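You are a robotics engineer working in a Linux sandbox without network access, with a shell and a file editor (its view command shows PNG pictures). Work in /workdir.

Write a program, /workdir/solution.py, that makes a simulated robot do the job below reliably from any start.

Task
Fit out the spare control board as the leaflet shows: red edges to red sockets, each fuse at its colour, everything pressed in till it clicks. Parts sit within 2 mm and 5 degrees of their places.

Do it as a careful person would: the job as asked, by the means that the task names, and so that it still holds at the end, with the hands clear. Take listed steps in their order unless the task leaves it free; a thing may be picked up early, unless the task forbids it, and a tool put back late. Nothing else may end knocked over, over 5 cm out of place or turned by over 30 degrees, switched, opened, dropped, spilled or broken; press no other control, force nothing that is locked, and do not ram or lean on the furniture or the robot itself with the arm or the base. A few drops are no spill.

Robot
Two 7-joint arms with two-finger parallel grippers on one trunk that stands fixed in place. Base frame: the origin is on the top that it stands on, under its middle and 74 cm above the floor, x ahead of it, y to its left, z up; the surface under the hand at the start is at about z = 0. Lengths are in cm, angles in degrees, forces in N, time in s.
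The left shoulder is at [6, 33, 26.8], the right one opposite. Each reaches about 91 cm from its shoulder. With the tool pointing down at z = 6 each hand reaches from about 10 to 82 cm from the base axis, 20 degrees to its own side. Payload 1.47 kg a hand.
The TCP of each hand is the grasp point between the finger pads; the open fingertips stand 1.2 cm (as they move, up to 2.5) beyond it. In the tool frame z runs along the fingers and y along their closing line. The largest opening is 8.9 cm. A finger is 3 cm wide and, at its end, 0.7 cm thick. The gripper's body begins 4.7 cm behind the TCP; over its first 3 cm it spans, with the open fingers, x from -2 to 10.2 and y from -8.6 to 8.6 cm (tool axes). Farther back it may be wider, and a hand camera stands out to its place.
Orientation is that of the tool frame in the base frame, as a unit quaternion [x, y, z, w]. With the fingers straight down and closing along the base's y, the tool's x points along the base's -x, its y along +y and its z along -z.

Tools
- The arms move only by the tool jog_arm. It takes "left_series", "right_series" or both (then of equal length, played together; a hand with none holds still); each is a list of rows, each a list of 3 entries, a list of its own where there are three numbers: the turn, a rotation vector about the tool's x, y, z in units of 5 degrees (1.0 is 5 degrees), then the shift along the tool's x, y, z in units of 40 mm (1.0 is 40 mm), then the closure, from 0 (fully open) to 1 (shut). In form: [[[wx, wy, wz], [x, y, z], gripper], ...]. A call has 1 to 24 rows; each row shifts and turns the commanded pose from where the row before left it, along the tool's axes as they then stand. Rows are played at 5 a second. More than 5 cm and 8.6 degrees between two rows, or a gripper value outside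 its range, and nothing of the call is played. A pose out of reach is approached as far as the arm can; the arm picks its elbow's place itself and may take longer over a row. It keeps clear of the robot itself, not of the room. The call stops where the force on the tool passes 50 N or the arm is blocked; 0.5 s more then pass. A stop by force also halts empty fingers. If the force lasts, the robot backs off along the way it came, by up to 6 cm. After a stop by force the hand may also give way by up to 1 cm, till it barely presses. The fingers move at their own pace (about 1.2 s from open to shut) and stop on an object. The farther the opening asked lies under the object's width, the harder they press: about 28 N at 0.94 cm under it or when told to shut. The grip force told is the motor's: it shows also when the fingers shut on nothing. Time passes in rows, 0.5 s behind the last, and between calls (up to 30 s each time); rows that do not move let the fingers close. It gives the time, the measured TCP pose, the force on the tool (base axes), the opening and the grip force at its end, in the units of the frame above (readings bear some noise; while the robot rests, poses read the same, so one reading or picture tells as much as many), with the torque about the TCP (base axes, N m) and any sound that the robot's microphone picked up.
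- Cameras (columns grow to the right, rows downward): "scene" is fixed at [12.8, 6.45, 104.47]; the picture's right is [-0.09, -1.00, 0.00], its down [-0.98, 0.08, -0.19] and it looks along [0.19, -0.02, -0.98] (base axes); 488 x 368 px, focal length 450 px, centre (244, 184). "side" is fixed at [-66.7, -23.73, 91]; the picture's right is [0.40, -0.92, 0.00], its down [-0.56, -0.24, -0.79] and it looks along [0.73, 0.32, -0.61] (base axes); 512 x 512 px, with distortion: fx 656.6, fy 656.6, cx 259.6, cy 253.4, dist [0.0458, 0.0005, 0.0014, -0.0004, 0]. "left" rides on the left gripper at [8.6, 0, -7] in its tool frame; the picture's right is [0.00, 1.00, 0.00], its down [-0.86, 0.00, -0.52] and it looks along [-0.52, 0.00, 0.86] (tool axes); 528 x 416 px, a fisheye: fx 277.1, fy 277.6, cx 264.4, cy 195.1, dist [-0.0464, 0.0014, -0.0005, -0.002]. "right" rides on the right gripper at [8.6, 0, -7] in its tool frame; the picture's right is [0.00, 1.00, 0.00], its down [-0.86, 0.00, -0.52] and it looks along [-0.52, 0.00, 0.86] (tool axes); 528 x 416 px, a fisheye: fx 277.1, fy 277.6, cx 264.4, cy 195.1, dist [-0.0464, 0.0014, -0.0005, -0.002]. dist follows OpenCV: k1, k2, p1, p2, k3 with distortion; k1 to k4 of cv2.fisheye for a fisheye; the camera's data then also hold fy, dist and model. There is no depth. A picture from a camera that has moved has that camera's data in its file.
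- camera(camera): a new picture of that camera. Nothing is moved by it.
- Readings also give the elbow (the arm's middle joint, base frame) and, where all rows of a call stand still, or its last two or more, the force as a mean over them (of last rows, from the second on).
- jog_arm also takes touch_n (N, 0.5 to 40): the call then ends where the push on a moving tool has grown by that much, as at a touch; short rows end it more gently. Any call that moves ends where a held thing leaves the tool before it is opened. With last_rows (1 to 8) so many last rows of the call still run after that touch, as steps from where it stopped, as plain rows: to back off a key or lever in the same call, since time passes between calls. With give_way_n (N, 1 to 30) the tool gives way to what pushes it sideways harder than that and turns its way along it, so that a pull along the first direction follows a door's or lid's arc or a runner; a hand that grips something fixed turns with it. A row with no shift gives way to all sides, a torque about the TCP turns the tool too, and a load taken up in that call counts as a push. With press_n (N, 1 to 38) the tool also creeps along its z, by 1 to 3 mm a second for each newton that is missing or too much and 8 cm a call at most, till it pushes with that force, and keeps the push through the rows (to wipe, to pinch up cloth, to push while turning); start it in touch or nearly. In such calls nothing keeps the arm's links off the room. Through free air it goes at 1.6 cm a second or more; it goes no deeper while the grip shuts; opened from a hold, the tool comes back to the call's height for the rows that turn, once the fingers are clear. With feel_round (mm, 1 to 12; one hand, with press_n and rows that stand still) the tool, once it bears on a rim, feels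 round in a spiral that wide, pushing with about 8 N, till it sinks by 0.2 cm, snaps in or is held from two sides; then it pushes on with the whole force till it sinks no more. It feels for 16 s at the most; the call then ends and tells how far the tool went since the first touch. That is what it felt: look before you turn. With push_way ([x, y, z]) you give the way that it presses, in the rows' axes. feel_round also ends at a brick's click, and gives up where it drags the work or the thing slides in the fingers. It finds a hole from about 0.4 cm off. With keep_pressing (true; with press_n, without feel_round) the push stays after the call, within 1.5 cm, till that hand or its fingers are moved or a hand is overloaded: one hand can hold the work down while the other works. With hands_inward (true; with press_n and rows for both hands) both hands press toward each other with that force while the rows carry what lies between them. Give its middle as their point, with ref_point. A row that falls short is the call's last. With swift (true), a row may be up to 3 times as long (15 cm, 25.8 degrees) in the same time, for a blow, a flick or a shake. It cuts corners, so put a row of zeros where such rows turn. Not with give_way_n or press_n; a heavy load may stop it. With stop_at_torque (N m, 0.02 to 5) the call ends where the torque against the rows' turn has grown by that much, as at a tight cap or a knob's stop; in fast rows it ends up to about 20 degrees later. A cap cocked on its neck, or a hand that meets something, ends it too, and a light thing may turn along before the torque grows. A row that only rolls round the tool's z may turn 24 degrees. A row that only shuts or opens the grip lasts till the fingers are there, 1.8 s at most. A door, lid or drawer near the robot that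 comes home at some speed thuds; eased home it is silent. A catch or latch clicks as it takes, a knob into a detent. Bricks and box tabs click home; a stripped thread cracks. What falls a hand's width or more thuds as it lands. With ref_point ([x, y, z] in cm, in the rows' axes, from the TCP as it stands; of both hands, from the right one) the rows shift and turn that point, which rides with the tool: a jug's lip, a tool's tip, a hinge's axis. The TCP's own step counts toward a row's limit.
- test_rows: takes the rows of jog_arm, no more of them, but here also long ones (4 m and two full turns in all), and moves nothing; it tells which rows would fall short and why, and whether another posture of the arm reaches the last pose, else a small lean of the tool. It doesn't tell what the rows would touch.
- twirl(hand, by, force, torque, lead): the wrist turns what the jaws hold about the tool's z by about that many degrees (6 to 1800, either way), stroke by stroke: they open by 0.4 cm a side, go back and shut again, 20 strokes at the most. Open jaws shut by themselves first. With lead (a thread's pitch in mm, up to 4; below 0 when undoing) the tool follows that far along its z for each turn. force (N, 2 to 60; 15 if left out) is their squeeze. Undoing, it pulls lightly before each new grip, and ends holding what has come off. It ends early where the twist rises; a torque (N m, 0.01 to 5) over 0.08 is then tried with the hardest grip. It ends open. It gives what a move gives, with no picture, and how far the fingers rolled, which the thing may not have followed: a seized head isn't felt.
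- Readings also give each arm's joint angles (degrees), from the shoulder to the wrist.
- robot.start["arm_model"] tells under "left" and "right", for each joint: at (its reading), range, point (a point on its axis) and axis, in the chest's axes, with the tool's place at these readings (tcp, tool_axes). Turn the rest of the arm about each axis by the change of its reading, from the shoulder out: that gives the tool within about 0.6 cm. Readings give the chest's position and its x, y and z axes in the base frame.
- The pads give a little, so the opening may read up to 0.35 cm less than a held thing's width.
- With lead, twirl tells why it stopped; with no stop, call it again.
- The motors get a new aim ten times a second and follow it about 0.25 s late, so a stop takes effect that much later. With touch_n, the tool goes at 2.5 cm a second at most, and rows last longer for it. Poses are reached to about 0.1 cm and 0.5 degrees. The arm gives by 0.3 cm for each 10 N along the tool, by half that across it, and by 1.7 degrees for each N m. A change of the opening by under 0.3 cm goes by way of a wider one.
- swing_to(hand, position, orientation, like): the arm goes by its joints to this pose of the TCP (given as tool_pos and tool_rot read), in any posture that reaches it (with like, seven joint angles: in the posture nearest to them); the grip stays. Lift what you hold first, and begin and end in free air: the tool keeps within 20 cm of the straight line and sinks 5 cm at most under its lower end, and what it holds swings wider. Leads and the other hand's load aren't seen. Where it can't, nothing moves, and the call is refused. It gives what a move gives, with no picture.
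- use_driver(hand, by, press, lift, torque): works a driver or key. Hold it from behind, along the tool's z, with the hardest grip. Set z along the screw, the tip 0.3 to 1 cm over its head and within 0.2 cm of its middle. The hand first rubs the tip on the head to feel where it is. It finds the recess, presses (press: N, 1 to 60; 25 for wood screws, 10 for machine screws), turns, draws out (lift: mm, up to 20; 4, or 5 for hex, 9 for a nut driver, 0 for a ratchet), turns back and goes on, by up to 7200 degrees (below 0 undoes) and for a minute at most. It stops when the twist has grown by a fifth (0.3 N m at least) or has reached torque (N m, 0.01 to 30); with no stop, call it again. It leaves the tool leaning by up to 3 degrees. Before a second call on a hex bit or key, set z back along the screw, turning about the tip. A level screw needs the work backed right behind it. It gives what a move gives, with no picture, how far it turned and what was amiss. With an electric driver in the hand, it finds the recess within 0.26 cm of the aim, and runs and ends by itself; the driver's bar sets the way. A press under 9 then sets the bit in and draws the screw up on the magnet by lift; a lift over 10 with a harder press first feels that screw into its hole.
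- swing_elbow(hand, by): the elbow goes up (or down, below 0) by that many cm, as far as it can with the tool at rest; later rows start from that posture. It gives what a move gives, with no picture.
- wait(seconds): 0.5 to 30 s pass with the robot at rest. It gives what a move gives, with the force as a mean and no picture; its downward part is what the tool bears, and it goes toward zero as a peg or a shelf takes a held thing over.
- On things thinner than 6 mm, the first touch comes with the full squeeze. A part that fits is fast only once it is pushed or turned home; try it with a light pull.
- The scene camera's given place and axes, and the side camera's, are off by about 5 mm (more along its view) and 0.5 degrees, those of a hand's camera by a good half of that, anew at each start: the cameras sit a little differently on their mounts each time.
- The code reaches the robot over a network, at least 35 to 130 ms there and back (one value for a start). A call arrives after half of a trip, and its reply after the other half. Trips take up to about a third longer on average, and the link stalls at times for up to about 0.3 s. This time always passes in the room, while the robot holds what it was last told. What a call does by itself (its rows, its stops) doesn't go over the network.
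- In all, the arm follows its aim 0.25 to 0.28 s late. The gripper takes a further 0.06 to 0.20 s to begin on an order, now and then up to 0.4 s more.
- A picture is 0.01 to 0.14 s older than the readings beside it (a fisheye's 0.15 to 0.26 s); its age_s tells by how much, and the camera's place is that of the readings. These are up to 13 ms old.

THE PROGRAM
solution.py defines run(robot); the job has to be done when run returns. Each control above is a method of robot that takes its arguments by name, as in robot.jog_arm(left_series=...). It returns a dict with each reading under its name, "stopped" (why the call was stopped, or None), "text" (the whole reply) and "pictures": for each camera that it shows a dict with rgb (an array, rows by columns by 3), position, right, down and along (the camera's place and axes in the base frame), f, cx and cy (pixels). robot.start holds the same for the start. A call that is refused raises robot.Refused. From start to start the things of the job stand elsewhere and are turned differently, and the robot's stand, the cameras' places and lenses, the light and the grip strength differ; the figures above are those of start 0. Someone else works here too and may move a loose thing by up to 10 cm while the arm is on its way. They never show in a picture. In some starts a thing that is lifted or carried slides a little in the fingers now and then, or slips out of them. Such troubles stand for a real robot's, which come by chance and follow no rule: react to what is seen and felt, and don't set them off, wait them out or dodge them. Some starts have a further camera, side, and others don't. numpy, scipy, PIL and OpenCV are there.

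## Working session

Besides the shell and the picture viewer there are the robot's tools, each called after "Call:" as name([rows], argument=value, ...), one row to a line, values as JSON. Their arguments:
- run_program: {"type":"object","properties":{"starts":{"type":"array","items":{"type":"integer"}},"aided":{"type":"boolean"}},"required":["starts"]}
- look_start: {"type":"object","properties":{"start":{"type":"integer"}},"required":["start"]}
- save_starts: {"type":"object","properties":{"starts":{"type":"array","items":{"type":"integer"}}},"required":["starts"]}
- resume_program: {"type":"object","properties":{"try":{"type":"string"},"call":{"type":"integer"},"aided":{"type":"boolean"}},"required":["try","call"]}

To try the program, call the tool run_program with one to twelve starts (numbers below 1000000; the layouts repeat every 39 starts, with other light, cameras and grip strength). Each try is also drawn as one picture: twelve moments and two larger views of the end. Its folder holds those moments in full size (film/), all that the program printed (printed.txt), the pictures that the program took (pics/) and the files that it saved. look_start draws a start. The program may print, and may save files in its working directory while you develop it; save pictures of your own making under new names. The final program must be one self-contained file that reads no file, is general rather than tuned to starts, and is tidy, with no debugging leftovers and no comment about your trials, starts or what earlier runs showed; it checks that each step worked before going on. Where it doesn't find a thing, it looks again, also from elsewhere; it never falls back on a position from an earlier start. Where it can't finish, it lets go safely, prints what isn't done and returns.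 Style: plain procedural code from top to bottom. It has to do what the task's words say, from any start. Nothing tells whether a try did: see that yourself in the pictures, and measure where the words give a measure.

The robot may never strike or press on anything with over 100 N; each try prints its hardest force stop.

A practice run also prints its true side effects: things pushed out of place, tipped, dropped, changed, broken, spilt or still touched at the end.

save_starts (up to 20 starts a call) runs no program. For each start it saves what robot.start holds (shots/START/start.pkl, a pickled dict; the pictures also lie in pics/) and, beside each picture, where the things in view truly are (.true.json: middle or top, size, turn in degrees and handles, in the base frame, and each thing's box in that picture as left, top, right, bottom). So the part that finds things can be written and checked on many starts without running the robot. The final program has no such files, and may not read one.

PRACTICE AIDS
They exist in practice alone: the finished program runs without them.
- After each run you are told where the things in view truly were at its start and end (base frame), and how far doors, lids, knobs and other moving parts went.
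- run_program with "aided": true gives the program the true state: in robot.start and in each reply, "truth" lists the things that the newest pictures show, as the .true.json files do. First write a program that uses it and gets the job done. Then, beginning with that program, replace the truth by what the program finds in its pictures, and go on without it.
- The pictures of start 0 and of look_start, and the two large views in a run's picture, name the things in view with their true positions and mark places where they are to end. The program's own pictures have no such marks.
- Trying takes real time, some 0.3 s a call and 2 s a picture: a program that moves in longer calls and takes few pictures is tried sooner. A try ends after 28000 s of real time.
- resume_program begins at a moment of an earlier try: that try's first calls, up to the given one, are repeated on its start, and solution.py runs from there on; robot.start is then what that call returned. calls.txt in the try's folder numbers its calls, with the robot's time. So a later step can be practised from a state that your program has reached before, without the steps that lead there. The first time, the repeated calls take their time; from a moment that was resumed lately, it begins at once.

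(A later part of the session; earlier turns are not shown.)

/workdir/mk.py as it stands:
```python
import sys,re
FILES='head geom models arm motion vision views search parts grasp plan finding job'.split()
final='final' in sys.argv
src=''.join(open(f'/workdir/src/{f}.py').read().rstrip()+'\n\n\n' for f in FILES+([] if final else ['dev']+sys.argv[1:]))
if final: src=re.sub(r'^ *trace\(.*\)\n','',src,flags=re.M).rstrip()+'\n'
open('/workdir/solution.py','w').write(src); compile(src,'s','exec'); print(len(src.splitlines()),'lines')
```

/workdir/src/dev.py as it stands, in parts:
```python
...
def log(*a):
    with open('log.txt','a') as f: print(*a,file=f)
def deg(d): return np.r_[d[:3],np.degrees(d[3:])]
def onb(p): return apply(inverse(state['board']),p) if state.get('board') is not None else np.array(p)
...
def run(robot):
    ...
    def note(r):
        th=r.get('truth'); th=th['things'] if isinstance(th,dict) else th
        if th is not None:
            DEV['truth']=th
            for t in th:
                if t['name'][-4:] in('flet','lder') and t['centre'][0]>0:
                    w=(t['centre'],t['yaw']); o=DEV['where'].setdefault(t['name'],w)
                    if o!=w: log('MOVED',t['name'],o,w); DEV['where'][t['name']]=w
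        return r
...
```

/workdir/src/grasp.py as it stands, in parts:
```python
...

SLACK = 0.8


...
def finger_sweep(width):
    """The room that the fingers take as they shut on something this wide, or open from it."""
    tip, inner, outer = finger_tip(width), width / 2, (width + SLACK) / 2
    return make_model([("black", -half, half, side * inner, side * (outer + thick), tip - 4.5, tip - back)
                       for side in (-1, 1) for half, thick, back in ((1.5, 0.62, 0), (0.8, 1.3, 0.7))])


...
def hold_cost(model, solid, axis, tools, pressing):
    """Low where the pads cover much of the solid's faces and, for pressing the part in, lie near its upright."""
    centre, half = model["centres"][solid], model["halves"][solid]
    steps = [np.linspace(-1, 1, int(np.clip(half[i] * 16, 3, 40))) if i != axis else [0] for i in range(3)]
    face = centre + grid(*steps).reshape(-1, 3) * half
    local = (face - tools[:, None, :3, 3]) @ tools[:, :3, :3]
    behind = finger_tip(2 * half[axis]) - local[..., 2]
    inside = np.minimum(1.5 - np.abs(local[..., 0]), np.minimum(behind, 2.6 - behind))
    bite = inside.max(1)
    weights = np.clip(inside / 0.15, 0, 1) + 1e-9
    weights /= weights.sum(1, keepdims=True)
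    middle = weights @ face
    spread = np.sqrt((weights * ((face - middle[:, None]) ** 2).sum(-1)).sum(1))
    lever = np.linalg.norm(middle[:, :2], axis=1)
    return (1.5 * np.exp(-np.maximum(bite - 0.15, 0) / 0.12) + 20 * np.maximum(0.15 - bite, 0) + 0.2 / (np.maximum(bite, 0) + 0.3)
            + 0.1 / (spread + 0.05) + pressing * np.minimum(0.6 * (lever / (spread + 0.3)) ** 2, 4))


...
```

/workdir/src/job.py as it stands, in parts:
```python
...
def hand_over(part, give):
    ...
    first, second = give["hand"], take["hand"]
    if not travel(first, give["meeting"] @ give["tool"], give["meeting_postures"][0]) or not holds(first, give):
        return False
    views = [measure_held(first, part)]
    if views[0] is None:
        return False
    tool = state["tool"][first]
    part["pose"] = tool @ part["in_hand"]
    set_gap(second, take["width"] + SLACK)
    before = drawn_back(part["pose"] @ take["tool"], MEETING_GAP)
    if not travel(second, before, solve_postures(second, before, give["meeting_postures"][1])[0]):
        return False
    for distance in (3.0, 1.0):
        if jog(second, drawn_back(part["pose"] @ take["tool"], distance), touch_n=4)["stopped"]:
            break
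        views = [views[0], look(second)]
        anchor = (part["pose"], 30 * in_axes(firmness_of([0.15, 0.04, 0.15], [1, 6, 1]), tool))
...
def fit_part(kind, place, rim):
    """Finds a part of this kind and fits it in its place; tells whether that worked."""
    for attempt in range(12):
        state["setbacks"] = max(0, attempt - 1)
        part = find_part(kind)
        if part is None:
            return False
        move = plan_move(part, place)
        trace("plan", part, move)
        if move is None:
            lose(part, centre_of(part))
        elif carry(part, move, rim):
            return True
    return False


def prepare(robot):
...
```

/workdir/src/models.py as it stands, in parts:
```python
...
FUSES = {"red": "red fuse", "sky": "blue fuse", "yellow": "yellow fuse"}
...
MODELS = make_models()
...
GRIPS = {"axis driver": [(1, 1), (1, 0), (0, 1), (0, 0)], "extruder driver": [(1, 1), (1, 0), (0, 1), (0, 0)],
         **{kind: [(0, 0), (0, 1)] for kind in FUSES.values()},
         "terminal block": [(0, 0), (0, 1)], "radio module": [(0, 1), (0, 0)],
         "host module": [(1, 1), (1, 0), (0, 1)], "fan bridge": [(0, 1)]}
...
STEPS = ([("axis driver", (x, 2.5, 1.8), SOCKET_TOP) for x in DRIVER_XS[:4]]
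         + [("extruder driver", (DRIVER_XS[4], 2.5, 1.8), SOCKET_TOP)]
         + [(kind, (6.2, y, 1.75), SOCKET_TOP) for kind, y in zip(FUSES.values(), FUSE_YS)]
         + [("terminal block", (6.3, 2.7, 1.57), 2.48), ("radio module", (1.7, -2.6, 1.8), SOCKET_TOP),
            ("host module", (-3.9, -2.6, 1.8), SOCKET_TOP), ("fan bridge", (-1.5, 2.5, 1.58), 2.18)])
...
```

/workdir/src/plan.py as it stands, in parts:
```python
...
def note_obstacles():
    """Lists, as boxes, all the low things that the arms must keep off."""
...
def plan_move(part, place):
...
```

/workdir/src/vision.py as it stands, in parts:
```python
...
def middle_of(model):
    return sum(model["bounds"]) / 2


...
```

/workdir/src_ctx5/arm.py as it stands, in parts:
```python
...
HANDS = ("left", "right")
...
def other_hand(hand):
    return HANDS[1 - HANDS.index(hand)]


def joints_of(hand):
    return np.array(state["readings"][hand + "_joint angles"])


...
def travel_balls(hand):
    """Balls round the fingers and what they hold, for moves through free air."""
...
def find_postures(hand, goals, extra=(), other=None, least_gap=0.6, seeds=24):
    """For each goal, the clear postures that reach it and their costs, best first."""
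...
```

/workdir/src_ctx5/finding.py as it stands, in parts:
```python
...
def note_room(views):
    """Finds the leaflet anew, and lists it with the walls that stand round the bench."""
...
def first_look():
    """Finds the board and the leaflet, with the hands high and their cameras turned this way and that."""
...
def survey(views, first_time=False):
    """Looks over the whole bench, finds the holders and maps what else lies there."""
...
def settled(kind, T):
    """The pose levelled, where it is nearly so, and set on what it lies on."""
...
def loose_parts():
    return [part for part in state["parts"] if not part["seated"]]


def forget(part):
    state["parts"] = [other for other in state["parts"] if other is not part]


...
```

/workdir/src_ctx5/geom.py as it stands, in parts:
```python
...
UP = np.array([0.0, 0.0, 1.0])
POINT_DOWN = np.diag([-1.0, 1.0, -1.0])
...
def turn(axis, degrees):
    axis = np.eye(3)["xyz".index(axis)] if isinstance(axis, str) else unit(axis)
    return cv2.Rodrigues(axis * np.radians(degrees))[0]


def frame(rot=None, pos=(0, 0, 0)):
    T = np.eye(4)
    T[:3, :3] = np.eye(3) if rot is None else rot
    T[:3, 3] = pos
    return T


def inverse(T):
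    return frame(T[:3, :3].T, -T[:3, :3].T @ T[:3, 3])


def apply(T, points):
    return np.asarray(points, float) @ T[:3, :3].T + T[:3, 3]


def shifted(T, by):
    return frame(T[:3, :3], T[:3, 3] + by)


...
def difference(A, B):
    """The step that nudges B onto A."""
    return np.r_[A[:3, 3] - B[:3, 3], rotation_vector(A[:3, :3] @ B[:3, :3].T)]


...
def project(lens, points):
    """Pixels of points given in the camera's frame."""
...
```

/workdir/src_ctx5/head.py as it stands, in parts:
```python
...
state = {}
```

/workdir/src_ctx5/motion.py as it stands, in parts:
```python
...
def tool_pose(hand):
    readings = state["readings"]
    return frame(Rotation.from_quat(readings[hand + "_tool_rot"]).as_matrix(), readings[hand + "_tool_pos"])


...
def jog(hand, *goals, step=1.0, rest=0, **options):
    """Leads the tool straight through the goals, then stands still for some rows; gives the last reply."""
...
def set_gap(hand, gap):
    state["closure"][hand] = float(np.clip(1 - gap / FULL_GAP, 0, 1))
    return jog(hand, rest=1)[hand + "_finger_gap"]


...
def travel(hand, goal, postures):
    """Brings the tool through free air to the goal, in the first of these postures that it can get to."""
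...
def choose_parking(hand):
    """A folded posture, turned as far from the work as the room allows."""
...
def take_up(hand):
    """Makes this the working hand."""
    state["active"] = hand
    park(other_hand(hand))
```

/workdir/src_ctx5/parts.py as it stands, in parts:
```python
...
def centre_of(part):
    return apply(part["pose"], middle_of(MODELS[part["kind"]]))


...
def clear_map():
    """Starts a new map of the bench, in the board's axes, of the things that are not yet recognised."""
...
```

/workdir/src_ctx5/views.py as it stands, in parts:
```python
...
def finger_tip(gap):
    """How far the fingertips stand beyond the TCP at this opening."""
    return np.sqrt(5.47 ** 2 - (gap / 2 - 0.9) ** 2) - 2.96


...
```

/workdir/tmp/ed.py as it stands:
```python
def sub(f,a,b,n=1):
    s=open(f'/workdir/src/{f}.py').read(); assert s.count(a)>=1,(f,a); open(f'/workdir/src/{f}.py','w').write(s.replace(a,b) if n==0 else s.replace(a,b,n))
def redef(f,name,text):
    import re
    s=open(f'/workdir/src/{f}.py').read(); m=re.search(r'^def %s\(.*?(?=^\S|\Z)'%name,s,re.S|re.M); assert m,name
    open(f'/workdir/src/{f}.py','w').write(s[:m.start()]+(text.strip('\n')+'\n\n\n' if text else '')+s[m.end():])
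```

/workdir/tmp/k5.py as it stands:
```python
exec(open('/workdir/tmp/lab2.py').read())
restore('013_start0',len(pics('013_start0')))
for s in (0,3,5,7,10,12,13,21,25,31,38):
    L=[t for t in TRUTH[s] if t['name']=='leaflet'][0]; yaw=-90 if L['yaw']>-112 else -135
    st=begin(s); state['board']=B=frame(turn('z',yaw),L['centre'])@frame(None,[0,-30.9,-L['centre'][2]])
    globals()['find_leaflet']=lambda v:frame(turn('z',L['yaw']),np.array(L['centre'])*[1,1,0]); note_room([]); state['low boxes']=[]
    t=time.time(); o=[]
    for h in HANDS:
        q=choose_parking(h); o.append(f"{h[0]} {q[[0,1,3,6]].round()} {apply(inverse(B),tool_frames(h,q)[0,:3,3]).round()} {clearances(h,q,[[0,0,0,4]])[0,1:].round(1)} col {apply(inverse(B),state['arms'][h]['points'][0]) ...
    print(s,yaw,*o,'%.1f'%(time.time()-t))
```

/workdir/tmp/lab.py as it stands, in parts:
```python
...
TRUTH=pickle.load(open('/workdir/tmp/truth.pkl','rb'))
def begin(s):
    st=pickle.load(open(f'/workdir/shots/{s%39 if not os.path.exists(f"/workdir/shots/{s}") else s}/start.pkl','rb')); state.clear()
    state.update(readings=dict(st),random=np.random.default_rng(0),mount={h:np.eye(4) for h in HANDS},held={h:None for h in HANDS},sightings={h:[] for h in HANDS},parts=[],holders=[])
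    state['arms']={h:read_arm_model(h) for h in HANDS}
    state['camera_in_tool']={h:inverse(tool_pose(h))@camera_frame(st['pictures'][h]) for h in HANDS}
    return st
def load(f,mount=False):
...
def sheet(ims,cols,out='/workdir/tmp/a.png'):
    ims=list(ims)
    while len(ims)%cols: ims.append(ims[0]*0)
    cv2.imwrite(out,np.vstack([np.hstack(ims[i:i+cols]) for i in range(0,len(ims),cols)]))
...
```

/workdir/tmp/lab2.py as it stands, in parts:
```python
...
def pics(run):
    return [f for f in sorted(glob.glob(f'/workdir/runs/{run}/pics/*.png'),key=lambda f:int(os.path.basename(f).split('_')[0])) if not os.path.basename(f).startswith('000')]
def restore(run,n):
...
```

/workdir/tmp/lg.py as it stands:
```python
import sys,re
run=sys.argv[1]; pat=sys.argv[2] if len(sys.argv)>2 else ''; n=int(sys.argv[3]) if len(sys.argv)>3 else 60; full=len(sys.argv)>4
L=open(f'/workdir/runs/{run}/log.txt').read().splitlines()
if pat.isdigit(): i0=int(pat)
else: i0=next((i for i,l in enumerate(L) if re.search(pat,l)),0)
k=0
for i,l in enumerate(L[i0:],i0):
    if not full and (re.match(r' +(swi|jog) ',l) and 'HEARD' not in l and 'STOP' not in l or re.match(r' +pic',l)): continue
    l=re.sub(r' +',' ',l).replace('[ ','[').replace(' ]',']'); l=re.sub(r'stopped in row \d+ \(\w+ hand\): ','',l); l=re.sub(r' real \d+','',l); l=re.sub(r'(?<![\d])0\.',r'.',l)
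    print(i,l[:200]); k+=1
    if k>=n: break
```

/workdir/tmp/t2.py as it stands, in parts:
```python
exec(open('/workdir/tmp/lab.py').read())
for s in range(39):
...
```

```bash
cd /workdir && grep -l "def setup" tmp/*.py; grep -n "board" tmp/k5.py | head -5; ls tmp/*.pkl; python -c "
import pickle
T=pickle.load(open('tmp/truth.pkl','rb')); print(T[0][0]); print([t['name'] for t in T[0]])"
```

```text
5:    st=begin(s); state['board']=B=frame(turn('z',yaw),L['centre'])@frame(None,[0,-30.9,-L['centre'][2]])
tmp/board.pkl
tmp/board2.pkl
tmp/cal12.pkl
tmp/cal19.pkl
tmp/cal36.pkl
tmp/cal5.pkl
tmp/truth.pkl
tmp/w12.pkl
tmp/w19.pkl
tmp/w36.pkl
tmp/w5.pkl
{'name': 'axis driver', 'centre': [43.5, 8.3, 1.1], 'size': [1.5, 2.0, 2.2], 'yaw': -58.0, 'tilt': 0, 'foot_top_z': [0.0, 2.2], 'box': [324, 257, 332, 270]}
['axis driver', 'axis driver', 'axis driver', 'axis driver', 'extruder driver', 'blade fuse', 'blade fuse', 'blade fuse', 'host module', 'radio module', 'terminal block', 'fan bridge', 'driver holder', 'leaflet', 'module holder']
```

```bash
cd /workdir && sed -n 1,8p tmp/k5.py; cat > tmp/p1.py <<'EOF'
exec(open('/workdir/tmp/lab.py').read())
def world(s):
    st=begin(s); th=TRUTH[s]; L=next((t for t in th if t['name']=='leaflet'),None)
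    if L is None: return False
    yaw=min((-90,-135),key=lambda y:abs((L['yaw']-y+45)%90-45))
    state['board']=frame(turn('z',yaw),L['centre'])@frame(None,[0,-30.9,-L['centre'][2]])
    state.update(active='left',setbacks=0,tried=[],hints=[],tool={h:tool_pose(h) for h in HANDS})
    LF=state['board']@frame(None,[0,30.9,0]); globals()['find_leaflet']=lambda v:LF; note_room([])
    fz=list(FUSES.values())
    state['holders']=[dict(kind=t['name'],pose=frame(turn('z',t['yaw']),np.array(t['centre'])*[1,1,0])) for t in th if t['name'].endswith('holder')][:2]
    for t in th:
        k=t['name']
        if k=='blade fuse':
            if not fz: continue
            k=fz.pop()
        if k not in GRIPS: continue
        rot=turn('z',t['yaw'])@turn('x' if 'fuse' in k or s%2 else 'y',t['tilt']*(1 if s%3 else -1))
        T=frame(rot,np.array(t['centre'])-rot@middle_of(MODELS[k]))
        state['parts'].append(dict(kind=k,pose=settled(k,T),seated=False,tilt=t['tilt']))
    clear_map(); state['map']['weight']+=1; note_obstacles()
    state['parking']={h:choose_parking(h) for h in HANDS}
    return True
def desc(part,m):
    if m is None: return 'None'
    ln=lambda T:round(np.degrees(np.arccos(-T[2,2])))*(1 if T[2,0]>0 else -1)
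    ds=lambda m:f"{m['hand'][0]} {m['cost']:.1f} g{m['solid']}{m['axis']} {apply(m['tool'],[0,0,finger_tip(m['width'])]).round(1)}"
    if 'taker' in m: return f"HAND {ds(m)} ln {ln(part['pose']@m['tool'])} | {ds(m['taker'])} ln {ln(m['taker']['goal']@m['taker']['tool'])} meet {apply(inverse(state['board']),m['meeting'][:3,3]).round()} {ln(m['meeting']@m['tool'])} {ln(m['meeting']@m['taker']['tool'])}"
    return f"{'FIT' if m['fitting'] else 'down'} {ds(m)} ln {ln(part['pose']@m['tool'])}>{ln(m['goal']@m['tool'])}"
if len(sys.argv)>1 and sys.argv[0].endswith('p1.py'):
  for s in map(int,sys.argv[1:]):
    if not world(s): continue
    print('start',s)
    for kind,place,rim in STEPS:
        c=[p for p in loose_parts() if p['kind']==kind]
        if not c: continue
        part=c[0]
        for i in range(3):
            t=time.time(); m=plan_move(part,place)
            if m is None or 'taker' in m or not m['fitting'] or m['cost']>3:
                print(re.sub(r' +',' ',f"{s} {kind} {part['tilt']} {apply(inverse(state['board']),centre_of(part)).round()[:2]} {desc(part,m)} {time.time()-t:.0f}s"),flush=True)
            if m is None: forget(part); break
            m=m.get('taker',m); part['pose']=m['goal']
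            if m['fitting']: part['seated']=True; break
EOF
python tmp/p1.py 0 5 2>&1 | cut -c1-200 | head -30
```

```text
exec(open('/workdir/tmp/lab2.py').read())
restore('013_start0',len(pics('013_start0')))
for s in (0,3,5,7,10,12,13,21,25,31,38):
    L=[t for t in TRUTH[s] if t['name']=='leaflet'][0]; yaw=-90 if L['yaw']>-112 else -135
    st=begin(s); state['board']=B=frame(turn('z',yaw),L['centre'])@frame(None,[0,-30.9,-L['centre'][2]])
    globals()['find_leaflet']=lambda v:frame(turn('z',L['yaw']),np.array(L['centre'])*[1,1,0]); note_room([]); state['low boxes']=[]
    t=time.time(); o=[]
    for h in HANDS:
start 0
0 red fuse 93 [24. 7.] HAND r 4.4 g00 [ 0. 0.1 -0.5] ln 0 | l 0.8 g01 [0. 0. 1.4] ln 0 meet [ 2. -10. 12.] -55 53 1s
0 blue fuse 90 [36. 16.] HAND l 4.9 g00 [ 0. 0.1 -0.5] ln 0 | r 1.3 g00 [ 0. -1.1 1.4] ln 0 meet [ 3. -14. 9.] -52 -53 1s
0 yellow fuse 90 [32. 17.] HAND r 8.1 g00 [ 0. -0.1 -0.7] ln -5 | l 1.2 g00 [ 0. -1. 1.5] ln -5 meet [15. 8. 12.] 27 -70 1s
start 5
5 axis driver 180 [-10. 12.] HAND l 5.0 g00 [0. 0. 1.] ln 5 | r 0.9 g11 [0.7 0. 1.7] ln 0 meet [-16. 2. 15.] -90 85 1s
5 red fuse 90 [19. 13.] HAND l 5.5 g00 [ 0. -0. -0.5] ln -2 | r 1.0 g01 [-0.1 0. 1.4] ln 0 meet [1. 9. 9.] -64 -35 1s
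5 blue fuse 105 [21. -8.] None 1s
5 yellow fuse 90 [13. -3.] None 1s
```

```bash
cd /workdir && cat > tmp/e.py <<'EOF'
exec(open('/workdir/tmp/ed.py').read())
sub('grasp','SLACK = 0.8\n','''
def opening_for(width):
    """How wide the fingers stand to pass something this wide."""
    return width + min(0.8, width)
''')
sub('grasp','(width + SLACK) / 2','opening_for(width) / 2')
sub('grasp','''+ pressing * np.minimum(0.6 * (lever / (spread + 0.3)) ** 2, 4))''','''+ pressing * np.minimum(0.6 * (lever / (spread + 0.3)) ** 2, 4)
            + pressing * 0.5 * max(0, half[axis] / half[1 - axis] - 1.5))''')
import re
s=open('src/job.py').read()
s=s.replace('set_gap(second, take["width"] + SLACK)','set_gap(second, take["width"] + 1.0)')
s=re.sub(r'(\w+\["width"\]) \+ SLACK',r'opening_for(\1)',s); open('src/job.py','w').write(s)
EOF
python tmp/e.py; cat > src/x3.py <<'EOF'
def precision():
    R=state['random']; state['low boxes'].append((state['board']@frame(None,[0,0,2]),np.array([55,36,2])))
    def err(h,G): return np.kron(np.eye(2),G[:3,:3].T)@deg(difference(state['tool'][h],G))
    def E(h,G): return ' '.join('%d'%round(x*100) for x in err(h,G)[:3])
    for h in HANDS:
        take_up(h)
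        for i in range(6):
            T=frame(turn('z',R.uniform(0,360))@POINT_DOWN,apply(state['board'],[R.uniform(-8,8),R.uniform(-5,5),16]))
            q,c=find_postures(h,T,travel_balls(h),joints_of(other_hand(h)),1.5,16)[0]
            if not len(q) or not travel(h,T,q): continue
            G=shifted(T,-5*UP); up=lambda z:shifted(G,z*UP)
            for name,opt in (('plain',{}),('touch',{'touch_n':12})):
                o=[]
                jog(h,shifted(T,np.r_[R.normal(0,.3,2),0]))
                jog(h,up(2.2),**opt); o.append(E(h,up(2.2)))
                jog(h,up(.9),**opt); o.append(E(h,up(.9))); time.sleep(1); jog(h,rest=1); o.append('rest '+E(h,up(.9)))
                for k in range(3): jog(h,up(1.7),up(.9),**opt); o.append(E(h,up(.9)))
                jog(h,up(.5),step=.1,**opt); o.append('desc '+E(h,up(.5))); jog(h,up(0),step=.1,**opt); o.append(E(h,up(0)))
                log('P',h[0],name,'cyc',' | '.join(o))
                o=[]
                jog(h,shifted(T,np.r_[R.normal(0,.3,2),0])); jog(h,up(2.2),**opt); jog(h,up(.9),**opt); o.append(E(h,up(.9)))
                for k in range(4): jog(h,up(.9),rest=1,**opt); o.append(E(h,up(.9)))
                jog(h,up(.5),step=.1,**opt); o.append('desc '+E(h,up(.5))); jog(h,up(0),step=.1,**opt); o.append(E(h,up(0)))
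                log('P',h[0],name,'int',' | '.join(o))
            jog(h,T)
def _run(robot):
    prepare(robot); views=first_look(); note_obstacles()
    state["parking"] = {hand: choose_parking(hand) for hand in HANDS}
    if robot.start.get('truth') is None: return precision()
    survey(views, first_time=True)
    for step in STEPS[5:8]:
        log('RESULT',step[0],fit_part(*step))
EOF
sed -i 's/for attempt in range(12):/for attempt in range(ATTEMPTS):/' src/job.py; sed -i '2a ATTEMPTS = 12' src/job.py; echo 'ATTEMPTS=3' >> src/x3.py; python mk.py x3
```

```text
2353 lines
```

Call:
run_program(starts=[0,7,2], aided=true)

```text
start 0: the program crashed; ended at 122 s after 64 calls; force stops 0; side effects: cb fuse red is still touched; picture: runs/015_start0/film.png
truly, at the start (base frame, cm): axis driver middle [43.5, 8.3, 1.1], turned -58.0 degrees; axis driver middle [45.8, 23.6, 1.7], turned 96.0 degrees; axis driver middle [39.4, 32.9, 1.1], turned -125.0 degrees; axis driver middle [22.0, 18.4, 1.1], turned 117.0 degrees; extruder driver middle [56.2, 22.2, 1.1], turned -82.0 degrees; blade fuse middle [23.9, -17.9, 0.3], turned -15.0 degrees; blade fuse middle [20.1, -19.7, 0.3], turned -130.0 degrees; blade fuse middle [21.9, -5.1, 0.7], turned 121.0 degrees; host module middle [37.6, -0.4, 1.0], turned 65.0 degrees; radio module middle [19.8, 25.8, 0.7], turned 1.0 degrees; terminal block middle [29.8, -5.8, 1.1], turned -139.0 degrees; fan bridge middle [30.7, 37.0, 2.0], turned -116.0 degrees; driver holder middle [51.3, 30.1, 0.7], turned -135.0 degrees; leaflet middle [56.1, -5.2, 13.3], turned -135.0 degrees; module holder middle [20.0, 0.9, 0.7], turned -142.0 degrees
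truly, at the end (base frame, cm): axis driver middle [43.5, 8.3, 1.1], turned -58.0 degrees; axis driver middle [45.8, 23.6, 1.7], turned 96.0 degrees; axis driver middle [39.4, 32.9, 1.1], turned -125.0 degrees; axis driver middle [22.0, 18.4, 1.1], turned 117.0 degrees; extruder driver middle [56.2, 22.2, 1.1], turned -82.0 degrees; blade fuse middle [29.3, 13.0, 9.3], turned -135.0 degrees; blade fuse middle [20.1, -19.7, 0.3], turned -130.0 degrees; blade fuse middle [21.9, -5.1, 0.7], turned 121.0 degrees; host module middle [37.6, -0.4, 1.0], turned 65.0 degrees; radio module middle [19.8, 25.8, 0.7], turned 1.0 degrees; terminal block middle [29.8, -5.8, 1.1], turned -139.0 degrees; fan bridge middle [30.7, 37.0, 2.0], turned -116.0 degrees; module holder middle [20.0, 0.9, 0.7], turned -142.0 degrees; driver holder middle [51.3, 30.1, 0.7], turned -135.0 degrees; leaflet middle [56.1, -5.2, 13.3], turned -135.0 degrees
Traceback (most recent call last):
  File "solution.py", line 2314, in run
    try: _run(Wrapped())
         ~~~~^^^^^^^^^^^
  File "solution.py", line 2350, in _run
    log('RESULT',step[0],fit_part(*step))
                         ~~~~~~~~^^^^^^^
  File "solution.py", line 2209, in fit_part
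    elif carry(part, move, rim):
         ~~~~~^^^^^^^^^^^^^^^^^
  File "solution.py", line 2194, in carry
    put_back(part, move, origin)
    ~~~~~~~~^^^^^^^^^^^^^^^^^^^^
  File "solution.py", line 2159, in put_back
    if holds(hand, move) and hover(hand, origin @ inverse(part["in_hand"]), move["postures"][0]) and holds(hand, move):
                             ~~~~~^^^^^^^^^^^^^^^^^^^^^^^^^^^^^^^^^^^^^^^^^^^^^^^^^^^^^^^^^^^^^^
  File "solution.py", line 1933, in hover
    above, reached = solve_postures(hand, goal, postures)
                     ~~~~~~~~~~~~~~^^^^^^^^^^^^^^^^^^^^^^
  File "solution.py", line 325, in solve_postures
    q = np.array(seeds, float).reshape(-1, 7)
ValueError: cannot reshape array of size 1 into shape (7)

start 7: the program ran to its end; ended at 550 s after 290 calls; force stops 0; side effects: none; picture: runs/015_start7/film.png
truly, at the start (base frame, cm): axis driver middle [19.4, 17.2, 1.1], turned -78.0 degrees; axis driver middle [29.9, 33.9, 1.7], turned -40.0 degrees; axis driver middle [26.9, 54.5, 1.1], turned 126.0 degrees; axis driver middle [23.3, 42.6, 1.7], turned -45.0 degrees; extruder driver middle [18.8, 42.8, 1.1], turned -53.0 degrees; blade fuse middle [45.7, -7.3, 0.3], turned 49.0 degrees; blade fuse middle [27.1, -12.1, 0.3], turned 26.0 degrees; blade fuse middle [36.7, 7.9, 0.5], turned 129.0 degrees; host module middle [13.8, -4.5, 1.0], turned 45.0 degrees; radio module middle [25.4, 3.1, 1.3], turned -78.0 degrees; terminal block middle [14.9, 3.3, 1.1], turned 15.0 degrees; fan bridge middle [40.0, 37.9, 2.0], turned 108.0 degrees; module holder middle [30.5, 0.2, 0.7], turned -88.0 degrees; leaflet middle [56.8, 23.8, 13.3], turned -90.0 degrees; driver holder middle [28.4, 42.3, 0.7], turned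 -88.0 degrees
truly, at the end (base frame, cm): axis driver middle [19.4, 17.2, 1.1], turned -78.0 degrees; axis driver middle [29.9, 33.9, 1.7], turned -40.0 degrees; axis driver middle [26.9, 54.5, 1.1], turned 126.0 degrees; axis driver middle [23.3, 42.6, 1.7], turned -45.0 degrees; extruder driver middle [18.8, 42.8, 1.1], turned -53.0 degrees; blade fuse middle [26.0, 14.3, 2.5], turned -89.0 degrees; blade fuse middle [25.1, 14.9, 2.6], turned 92.0 degrees; blade fuse middle [23.5, 15.0, 2.6], turned 89.0 degrees; host module middle [13.8, -4.5, 1.0], turned 45.0 degrees; radio module middle [25.6, 2.7, 1.3], turned -79.0 degrees; terminal block middle [14.9, 3.3, 1.1], turned 15.0 degrees; fan bridge middle [40.0, 37.9, 2.0], turned 108.0 degrees; module holder middle [30.7, -0.2, 0.7], turned -89.0 degrees; driver holder middle [28.4, 42.3, 0.7], turned -88.0 degrees; leaflet middle [56.8, 23.8, 13.3], turned -90.0 degrees

start 2: the program crashed; ended at 271 s after 145 calls; force stops 0; side effects: cb fuse blue is still touched; picture: runs/015_start2/film.png
truly, at the start (base frame, cm): axis driver middle [54.4, 18.3, 1.1], turned 34.0 degrees; axis driver middle [35.3, 32.7, 1.1], turned -123.0 degrees; axis driver middle [57.3, 34.2, 0.7], turned 15.0 degrees; axis driver middle [40.0, 5.5, 1.1], turned 170.0 degrees; extruder driver middle [29.6, 27.4, 1.1], turned -131.0 degrees; blade fuse middle [23.8, -7.6, 0.3], turned -105.0 degrees; blade fuse middle [17.3, -13.9, 0.3], turned -43.0 degrees; blade fuse middle [22.8, -11.7, 0.3], turned 75.0 degrees; host module middle [30.2, -5.2, 1.0], turned 83.0 degrees; radio module middle [10.4, 7.3, 0.7], turned -155.0 degrees; terminal block middle [27.0, -16.9, 1.1], turned -149.0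 degrees; fan bridge middle [17.3, 17.3, 2.0], turned 157.0 degrees; leaflet middle [53.3, -3.6, 13.3], turned -135.0 degrees; driver holder middle [47.7, 26.5, 0.7], turned -135.0 degrees; module holder middle [17.3, -3.9, 0.7], turned -135.0 degrees
truly, at the end (base frame, cm): axis driver middle [54.4, 18.3, 1.1], turned 34.0 degrees; axis driver middle [35.3, 32.7, 1.1], turned -123.0 degrees; axis driver middle [57.3, 34.2, 0.7], turned 15.0 degrees; axis driver middle [40.6, 5.2, 1.1], turned 143.0 degrees; extruder driver middle [29.6, 27.4, 1.1], turned -131.0 degrees; blade fuse middle [-0.2, 16.7, 0.3], turned 91.0 degrees; blade fuse middle [24.6, 10.4, 9.5], turned 45.0 degrees; blade fuse middle [22.8, -11.7, 0.3], turned 75.0 degrees; host module middle [30.2, -5.2, 1.0], turned 83.0 degrees; radio module middle [10.4, 7.3, 0.7], turned -155.0 degrees; terminal block middle [27.0, -16.9, 1.1], turned -149.0 degrees; fan bridge middle [17.3, 17.3, 2.0], turned 157.0 degrees; module holder middle [17.3, -3.9, 0.7], turned -135.0 degrees; driver holder middle [47.7, 26.5, 0.7], turned -135.0 degrees; leaflet middle [53.3, -3.6, 13.3], turned -135.0 degrees
Traceback (most recent call last):
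  File "solution.py", line 2314, in run
    try: _run(Wrapped())
         ~~~~^^^^^^^^^^^
  File "solution.py", line 2350, in _run
    log('RESULT',step[0],fit_part(*step))
                         ~~~~~~~~^^^^^^^
  File "solution.py", line 2209, in fit_part
    elif carry(part, move, rim):
         ~~~~~^^^^^^^^^^^^^^^^^
  File "solution.py", line 2194, in carry
    put_back(part, move, origin)
    ~~~~~~~~^^^^^^^^^^^^^^^^^^^^
  File "solution.py", line 2159, in put_back
    if holds(hand, move) and hover(hand, origin @ inverse(part["in_hand"]), move["postures"][0]) and holds(hand, move):
                             ~~~~~^^^^^^^^^^^^^^^^^^^^^^^^^^^^^^^^^^^^^^^^^^^^^^^^^^^^^^^^^^^^^^
  File "solution.py", line 1933, in hover
    above, reached = solve_postures(hand, goal, postures)
                     ~~~~~~~~~~~~~~^^^^^^^^^^^^^^^^^^^^^^
  File "solution.py", line 325, in solve_postures
    q = np.array(seeds, float).reshape(-1, 7)
ValueError: cannot reshape array of size 1 into shape (7)
```

```bash
cd /workdir && python tmp/lg.py 015_start0 'PLAN' 45 f; python tmp/lg.py 015_start7 'PLAN' 70 | grep -v "identify\|refit" | cut -c1-170
```

```text
44 PLAN red fuse [31.94 16.92 .26] up [.01 1. .01] [err [-.12 .02 -.03] tilt 90] HAND right cost 5.46 grip 0,0 tip [. -.04 -.55] lean 1 | left cost 1.02 grip 0,1 tip [-.37 . 1.4] lean 0 meet [-13. 7. 8.]
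45  swi r t 72.5 [30.72 16.12 8.23] lean 1 gap .0 F [-.6, .7, -.9] dq 1
46  jog r t 73.7 [30.72 16.17 8.22] lean 1 gap 2.69 F [-.4, -.2, -.7]
47  jog r t 74.9 [30.72 16.13 6.65] lean 1 gap 2.69 F [.2, .4, .2]
48  pic 17 right
49  refit red fuse [31.94 16.94 .24] up [. 1. -.] [err [-.11 -. -.05] tilt 90] moved [.01 -.02 -.01 .58 .12 -.2] sh .87 fi .77 hue .94 lead .00 g 83 GOOD
50  jog r t 77.5 [30.72 16.26 3.75] lean 1 gap 2.69 F [.1, .6, .2]
51  pic 18 right
52  refit red fuse [31.96 16.96 .25] up [. 1. -.] [err [-.11 -.03 -.05] tilt 90] moved [. -.02 . . .04 .29] sh .82 fi .73 hue .94 lead .00 g 57 GOOD
53  jog r t 80.3 [30.62 16.29 2.61] lean 1 gap 2.69 F [-.3, .5, .0]
54  at grasp tool off [-.12 .04 -.11 -.15 .21 -.25]
55  jog r t 81.5 [30.64 16.29 2.61] lean 1 gap 1.88 F [-.4, -.6, .1]
56  jog r t 84.1 [30.64 16.29 7.68] lean 1 gap 1.88 F [.6, .1, .2]
57  swi r t 87.3 [-10.9 7.61 9.9] lean 34 gap 1.88 F [-.3, -.6, -.7] dq 1
58  pic 19 right
59  held change [.06 -.02 .01 -.04 -1.72 -.07] slid .04 sh .93 fi .81 hue .94 lead .00 g 521 GOOD
60  jog l t 89.3 [-24.02 -40.22 20.43] lean 0 gap 1.46 F [.7, -.4, .2]
61  swi l t 91.4 [-22.36 -3.04 17.83] lean 56 gap 1.46 F [-1.2, .7, .3] dq 1
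62  jog l t 96.0 [-16.61 2.71 12.32] lean 56 gap 1.46 F [-.1, .0, -.5]
63  pic 20 left
64  meeting red fuse [-13.05 6.24 8.82] up [-.22 .79 .57] [err [-.08 .06 .02] tilt 58] moved [-. -.03 . .54 -.09 .01] sh .77 fi .51 hue .95 lead .00 g 113 GOOD
65  jog l t 98.3 [-15.54 4.27 11.1] lean 55 gap 1.46 F [.3, .1, .3]
66  pic 21 left
67  meeting red fuse [-13.03 6.26 8.82] up [-.22 .79 .57] [err [-.09 .03 .02] tilt 58] moved [-. -.02 . .43 -.12 .08] sh .62 fi .46 hue .95 lead .00 g 44 GOOD
68  jog l t 100.9 [-14.92 4.95 10.48] lean 55 gap 1.46 F [-.2, -.4, -.3]
69  at grasp tool off [-.02 .19 -.13 .15 .18 .06]
70  jog l t 102.3 [-14.92 4.95 10.48] lean 55 gap .51 F [.7, -.2, -.7]
71  jog r t 103.3 [-10.93 7.62 9.91] lean 34 gap 2.69 F [-.5, .1, -.1]
72  jog l t 109.2 [-22.28 -3.08 17.83] lean 56 gap .51 F [.6, -.7, -.1]
73  swi r t 111.9 [28.07 27.39 33.84] lean 0 gap 2.69 F [1.0, -1.0, .3] dq 1
74  swi l t 115.9 [5.7 -.77 10.96] lean 0 gap .51 F [.0, .4, -.8] dq 2
75  jog l t 117.6 [5.62 -.81 8.16] lean 1 gap .51 F [.2, -1.2, -.7]
76  pic 22 left
77  held change [-. -. .21 .06 2.24 -.07] slid .05 sh .17 fi .26 hue .95 lead .00 g 7 bad
78  jog l t 120.6 [5.72 -.95 12.19] lean 0 gap .51 F [.2, .4, -.2]
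79  jog l t 122.0 [5.72 -.96 12.17] lean 0 gap .51 F [.5, .8, -.4]
80 Traceback (most recent call last):
81  File "solution.py", line 2314, in run
82  try: _run(Wrapped())
83  ~~~~^^^^^^^^^^^
84  File "solution.py", line 2350, in _run
85  log('RESULT',step[0],fit_part(*step))
86  ~~~~~~~~^^^^^^^
87  File "solution.py", line 2209, in fit_part
88  elif carry(part, move, rim):
46 PLAN red fuse [28.44 18.09 .2] up [. 1. -.01] [err [-.03 .03 -.07] tilt 90] HAND right cost 5.21 grip 0,0 tip [. -.1 -.52] lean 1 | left cost .96 grip 0,1 tip [-.09 . 
54 MOVED leaflet ([55.8, -69.0, 13.3], -90.0) ([56.8, 23.8, 13.3], -90.0)
61  at grasp tool off [.15 .01 -.04 .23 -.05 -.32]
68  held change [-.09 .01 -. .18 .74 -.28] slid .06 sh .78 fi .73 hue .94 lead .00 g 242 GOOD
75  meeting red fuse [28.77 2.99 9.3] up [-.41 .48 .78] [err [-.03 .16 .12] tilt 38] moved [.03 -.04 -.01 -.05 -.42 -.11] sh .71 fi .53 hue .95 lead .00 g 168 GOOD
78  meeting red fuse [28.79 3.02 9.28] up [-.41 .49 .77] [err [-. .13 .11] tilt 38] moved [.03 -.03 -.01 -.44 -.4 -.18] sh .87 fi .75 hue .95 lead .00 g 164 GOOD
80  at grasp tool off [-.03 . -. -.09 -.19 -.34]
87 MOVED leaflet ([56.8, 23.8, 13.3], -90.0) ([55.8, -69.0, 13.3], -90.0)
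89  held change [.01 .01 .12 .1 .76 .16] slid .08 sh .58 fi .15 hue .95 lead .00 g 28 bad
90  over seat: tool off [-.17 .07 2.78 .11 -.6 -.61] board seen [-. -.06 .05 .03 -.01 .]
92 MOVED leaflet ([55.8, -69.0, 13.3], -90.0) ([56.8, 23.8, 13.3], -90.0)
93 MOVED leaflet ([56.8, 23.8, 13.3], -90.0) ([55.8, -69.0, 13.3], -90.0)
95  held change [. .01 .02 .06 .62 .11] slid .02 sh .60 fi .24 hue .95 lead .00 g 21 GOOD
96  over seat: tool off [-.08 -.07 .89 -.08 -.59 -.17] board seen [. -.06 .05 .03 .01 -.01]
98  pushed tool off [.13 -.05 -.15 -.26 -.2 .24]
103 MOVED leaflet ([55.8, -69.0, 13.3], -90.0) ([56.8, 23.8, 13.3], -90.0)
104 MOVED leaflet ([56.8, 23.8, 13.3], -90.0) ([55.8, -69.0, 13.3], -90.0)
107 MOVED leaflet ([55.8, -69.0, 13.3], -90.0) ([56.8, 23.8, 13.3], -90.0)
108 MOVED leaflet ([56.8, 23.8, 13.3], -90.0) ([55.8, -69.0, 13.3], -90.0)
110 SEATED? red fuse [6.49 -.89 2.63] up [-.05 .03 1.] [err [.03 .02 -.04] tilt 0] side .31 height -.02 angle 3.7 sh .77 fi .47 hue .95 lead .00 g 316 GOOD
114 MOVED leaflet ([55.8, -69.0, 13.3], -90.0) ([56.8, 23.8, 13.3], -90.0)
115 MOVED leaflet ([56.8, 23.8, 13.3], -90.0) ([55.8, -69.0, 13.3], -90.0)
117  jog l t 157.8 [6.66 -.76 5.96] lean 0 gap .0 F [-.7, .3, 2.1] STOP touch
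120 MOVED leaflet ([55.8, -69.0, 13.3], -90.0) ([56.8, 23.8, 13.3], -90.0)
121 MOVED leaflet ([56.8, 23.8, 13.3], -90.0) ([55.8, -69.0, 13.3], -90.0)
124 MOVED leaflet ([55.8, -69.0, 13.3], -90.0) ([56.8, 23.8, 13.3], -90.0)
126 SEATED? red fuse [6.6 -.9 2.6] up [-.05 .02 1.] [err [.02 .12 .03] tilt 0] side .41 height -.05 angle 3.6 sh .78 fi .42 hue .95 lead .00 g 262 GOOD
128 MOVED leaflet ([56.8, 23.8, 13.3], -90.0) ([55.8, -69.0, 13.3], -90.0)
139 MOVED leaflet ([55.8, -69.0, 13.3], -90.0) ([56.8, 23.8, 13.3], -90.0)
140 MOVED leaflet ([56.8, 23.8, 13.3], -90.0) ([55.8, -69.0, 13.3], -90.0)
143 MOVED leaflet ([55.8, -69.0, 13.3], -90.0) ([56.8, 23.8, 13.3], -90.0)
144 MOVED leaflet ([56.8, 23.8, 13.3], -90.0) ([55.8, -69.0, 13.3], -90.0)
151 MOVED leaflet ([55.8, -69.0, 13.3], -90.0) ([56.8, 23.8, 13.3], -90.0)
152 MOVED leaflet ([56.8, 23.8, 13.3], -90.0) ([55.8, -69.0, 13.3], -90.0)
155 MOVED leaflet ([55.8, -69.0, 13.3], -90.0) ([56.8, 23.8, 13.3], -90.0)
156 MOVED leaflet ([56.8, 23.8, 13.3], -90.0) ([55.8, -69.0, 13.3], -90.0)
161 PLAN red fuse [6.67 -.87 2.62] up [-. . 1.] [err [.05 .05 .04] tilt 0] FIT left cost .58 grip 0,1 tip [.24 . 1.23] lean 15 -> 15 to [6.2 -.8 1.75]
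165 MOVED leaflet ([55.8, -69.0, 13.3], -90.0) ([56.8, 23.8, 13.3], -90.0)
166 MOVED leaflet ([56.8, 23.8, 13.3], -90.0) ([55.8, -69.0, 13.3], -90.0)
170 MOVED leaflet ([55.8, -69.0, 13.3], -90.0) ([56.8, 23.8, 13.3], -90.0)
171 MOVED leaflet ([56.8, 23.8, 13.3], -90.0) ([55.8, -69.0, 13.3], -90.0)
177 MOVED leaflet ([55.8, -69.0, 13.3], -90.0) ([56.8, 23.8, 13.3], -90.0)
180 MOVED leaflet ([56.8, 23.8, 13.3], -90.0) ([55.8, -69.0, 13.3], -90.0)
184 MOVED leaflet ([55.8, -69.0, 13.3], -90.0) ([56.8, 23.8, 13.3], -90.0)
185 MOVED leaflet ([56.8, 23.8, 13.3], -90.0) ([55.8, -69.0, 13.3], -90.0)
192 MOVED leaflet ([55.8, -69.0, 13.3], -90.0) ([56.8, 23.8, 13.3], -90.0)
193 MOVED leaflet ([56.8, 23.8, 13.3], -90.0) ([55.8, -69.0, 13.3], -90.0)
196 MOVED leaflet ([55.8, -69.0, 13.3], -90.0) ([56.8, 23.8, 13.3], -90.0)
197 MOVED leaflet ([56.8, 23.8, 13.3], -90.0) ([55.8, -69.0, 13.3], -90.0)
201 PLAN red fuse [6.66 -.9 2.65] up [.01 -.01 1.] [err [.02 .06 .07] tilt 0] FIT left cost .65 grip 0,1 tip [-.06 . 1.28] lean -15 -> -15 to [6.2 -.8 1.75]
205 MOVED leaflet ([55.8, -69.0, 13.3], -90.0) ([56.8, 23.8, 13.3], -90.0)
```

```bash
cd /workdir && cat > tmp/e.py <<'EOF'
s=open('src/dev.py').read()
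s=s.replace("and t['centre'][0]>0:","and state.get('board') is not None and abs(onb(t['centre'])[0])<55:")
open('src/dev.py','w').write(s)
s=open('tmp/lg.py').read()
s=s.replace("    if not full and","    if l.startswith('MOVED') and '-69.0' in l: continue\n    if not full and")
open('tmp/lg.py','w').write(s)
EOF
python tmp/e.py; cat > tmp/crops.py <<'EOF'
# crops.py run n1 n2 ... : crop round the fingertips
exec(open('/workdir/tmp/lab2.py').read())
run=sys.argv[1]; ims=[]; R=int(os.environ.get('R',70))
for n in map(int,sys.argv[2:]):
    v=restore(run,n); c=project(v['lens'],apply(inverse(v['camera'])@v['tool'],[0,0,3.0])).astype(int)
    im=cv2.imread(pics(run)[n-1])[max(0,c[1]-R):c[1]+R,c[0]-R:c[0]+R]
    im=cv2.resize(im,(400,400),interpolation=cv2.INTER_CUBIC); cv2.putText(im,str(n),(5,20),0,.7,(0,0,255),2); ims.append(im)
sheet(ims,3)
EOF
grep -n "pic " runs/015_start7/log.txt | sed -n 16,30p | tr '\n' ';'; python tmp/crops.py 015_start7 19 20 21 22 23 24
```

```text
44:  pic 16 left;56:  pic 17 right;59:  pic 18 right;68:  pic 19 right;75:  pic 20 left;78:  pic 21 left;89:  pic 22 left;95:  pic 23 left;106:  pic 24 left;110:  pic 25 left;117:  pic 26 left;123:  pic 27 left;126:  pic 28 left;130:  pic 29 left;132:  pic 30 left;
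```

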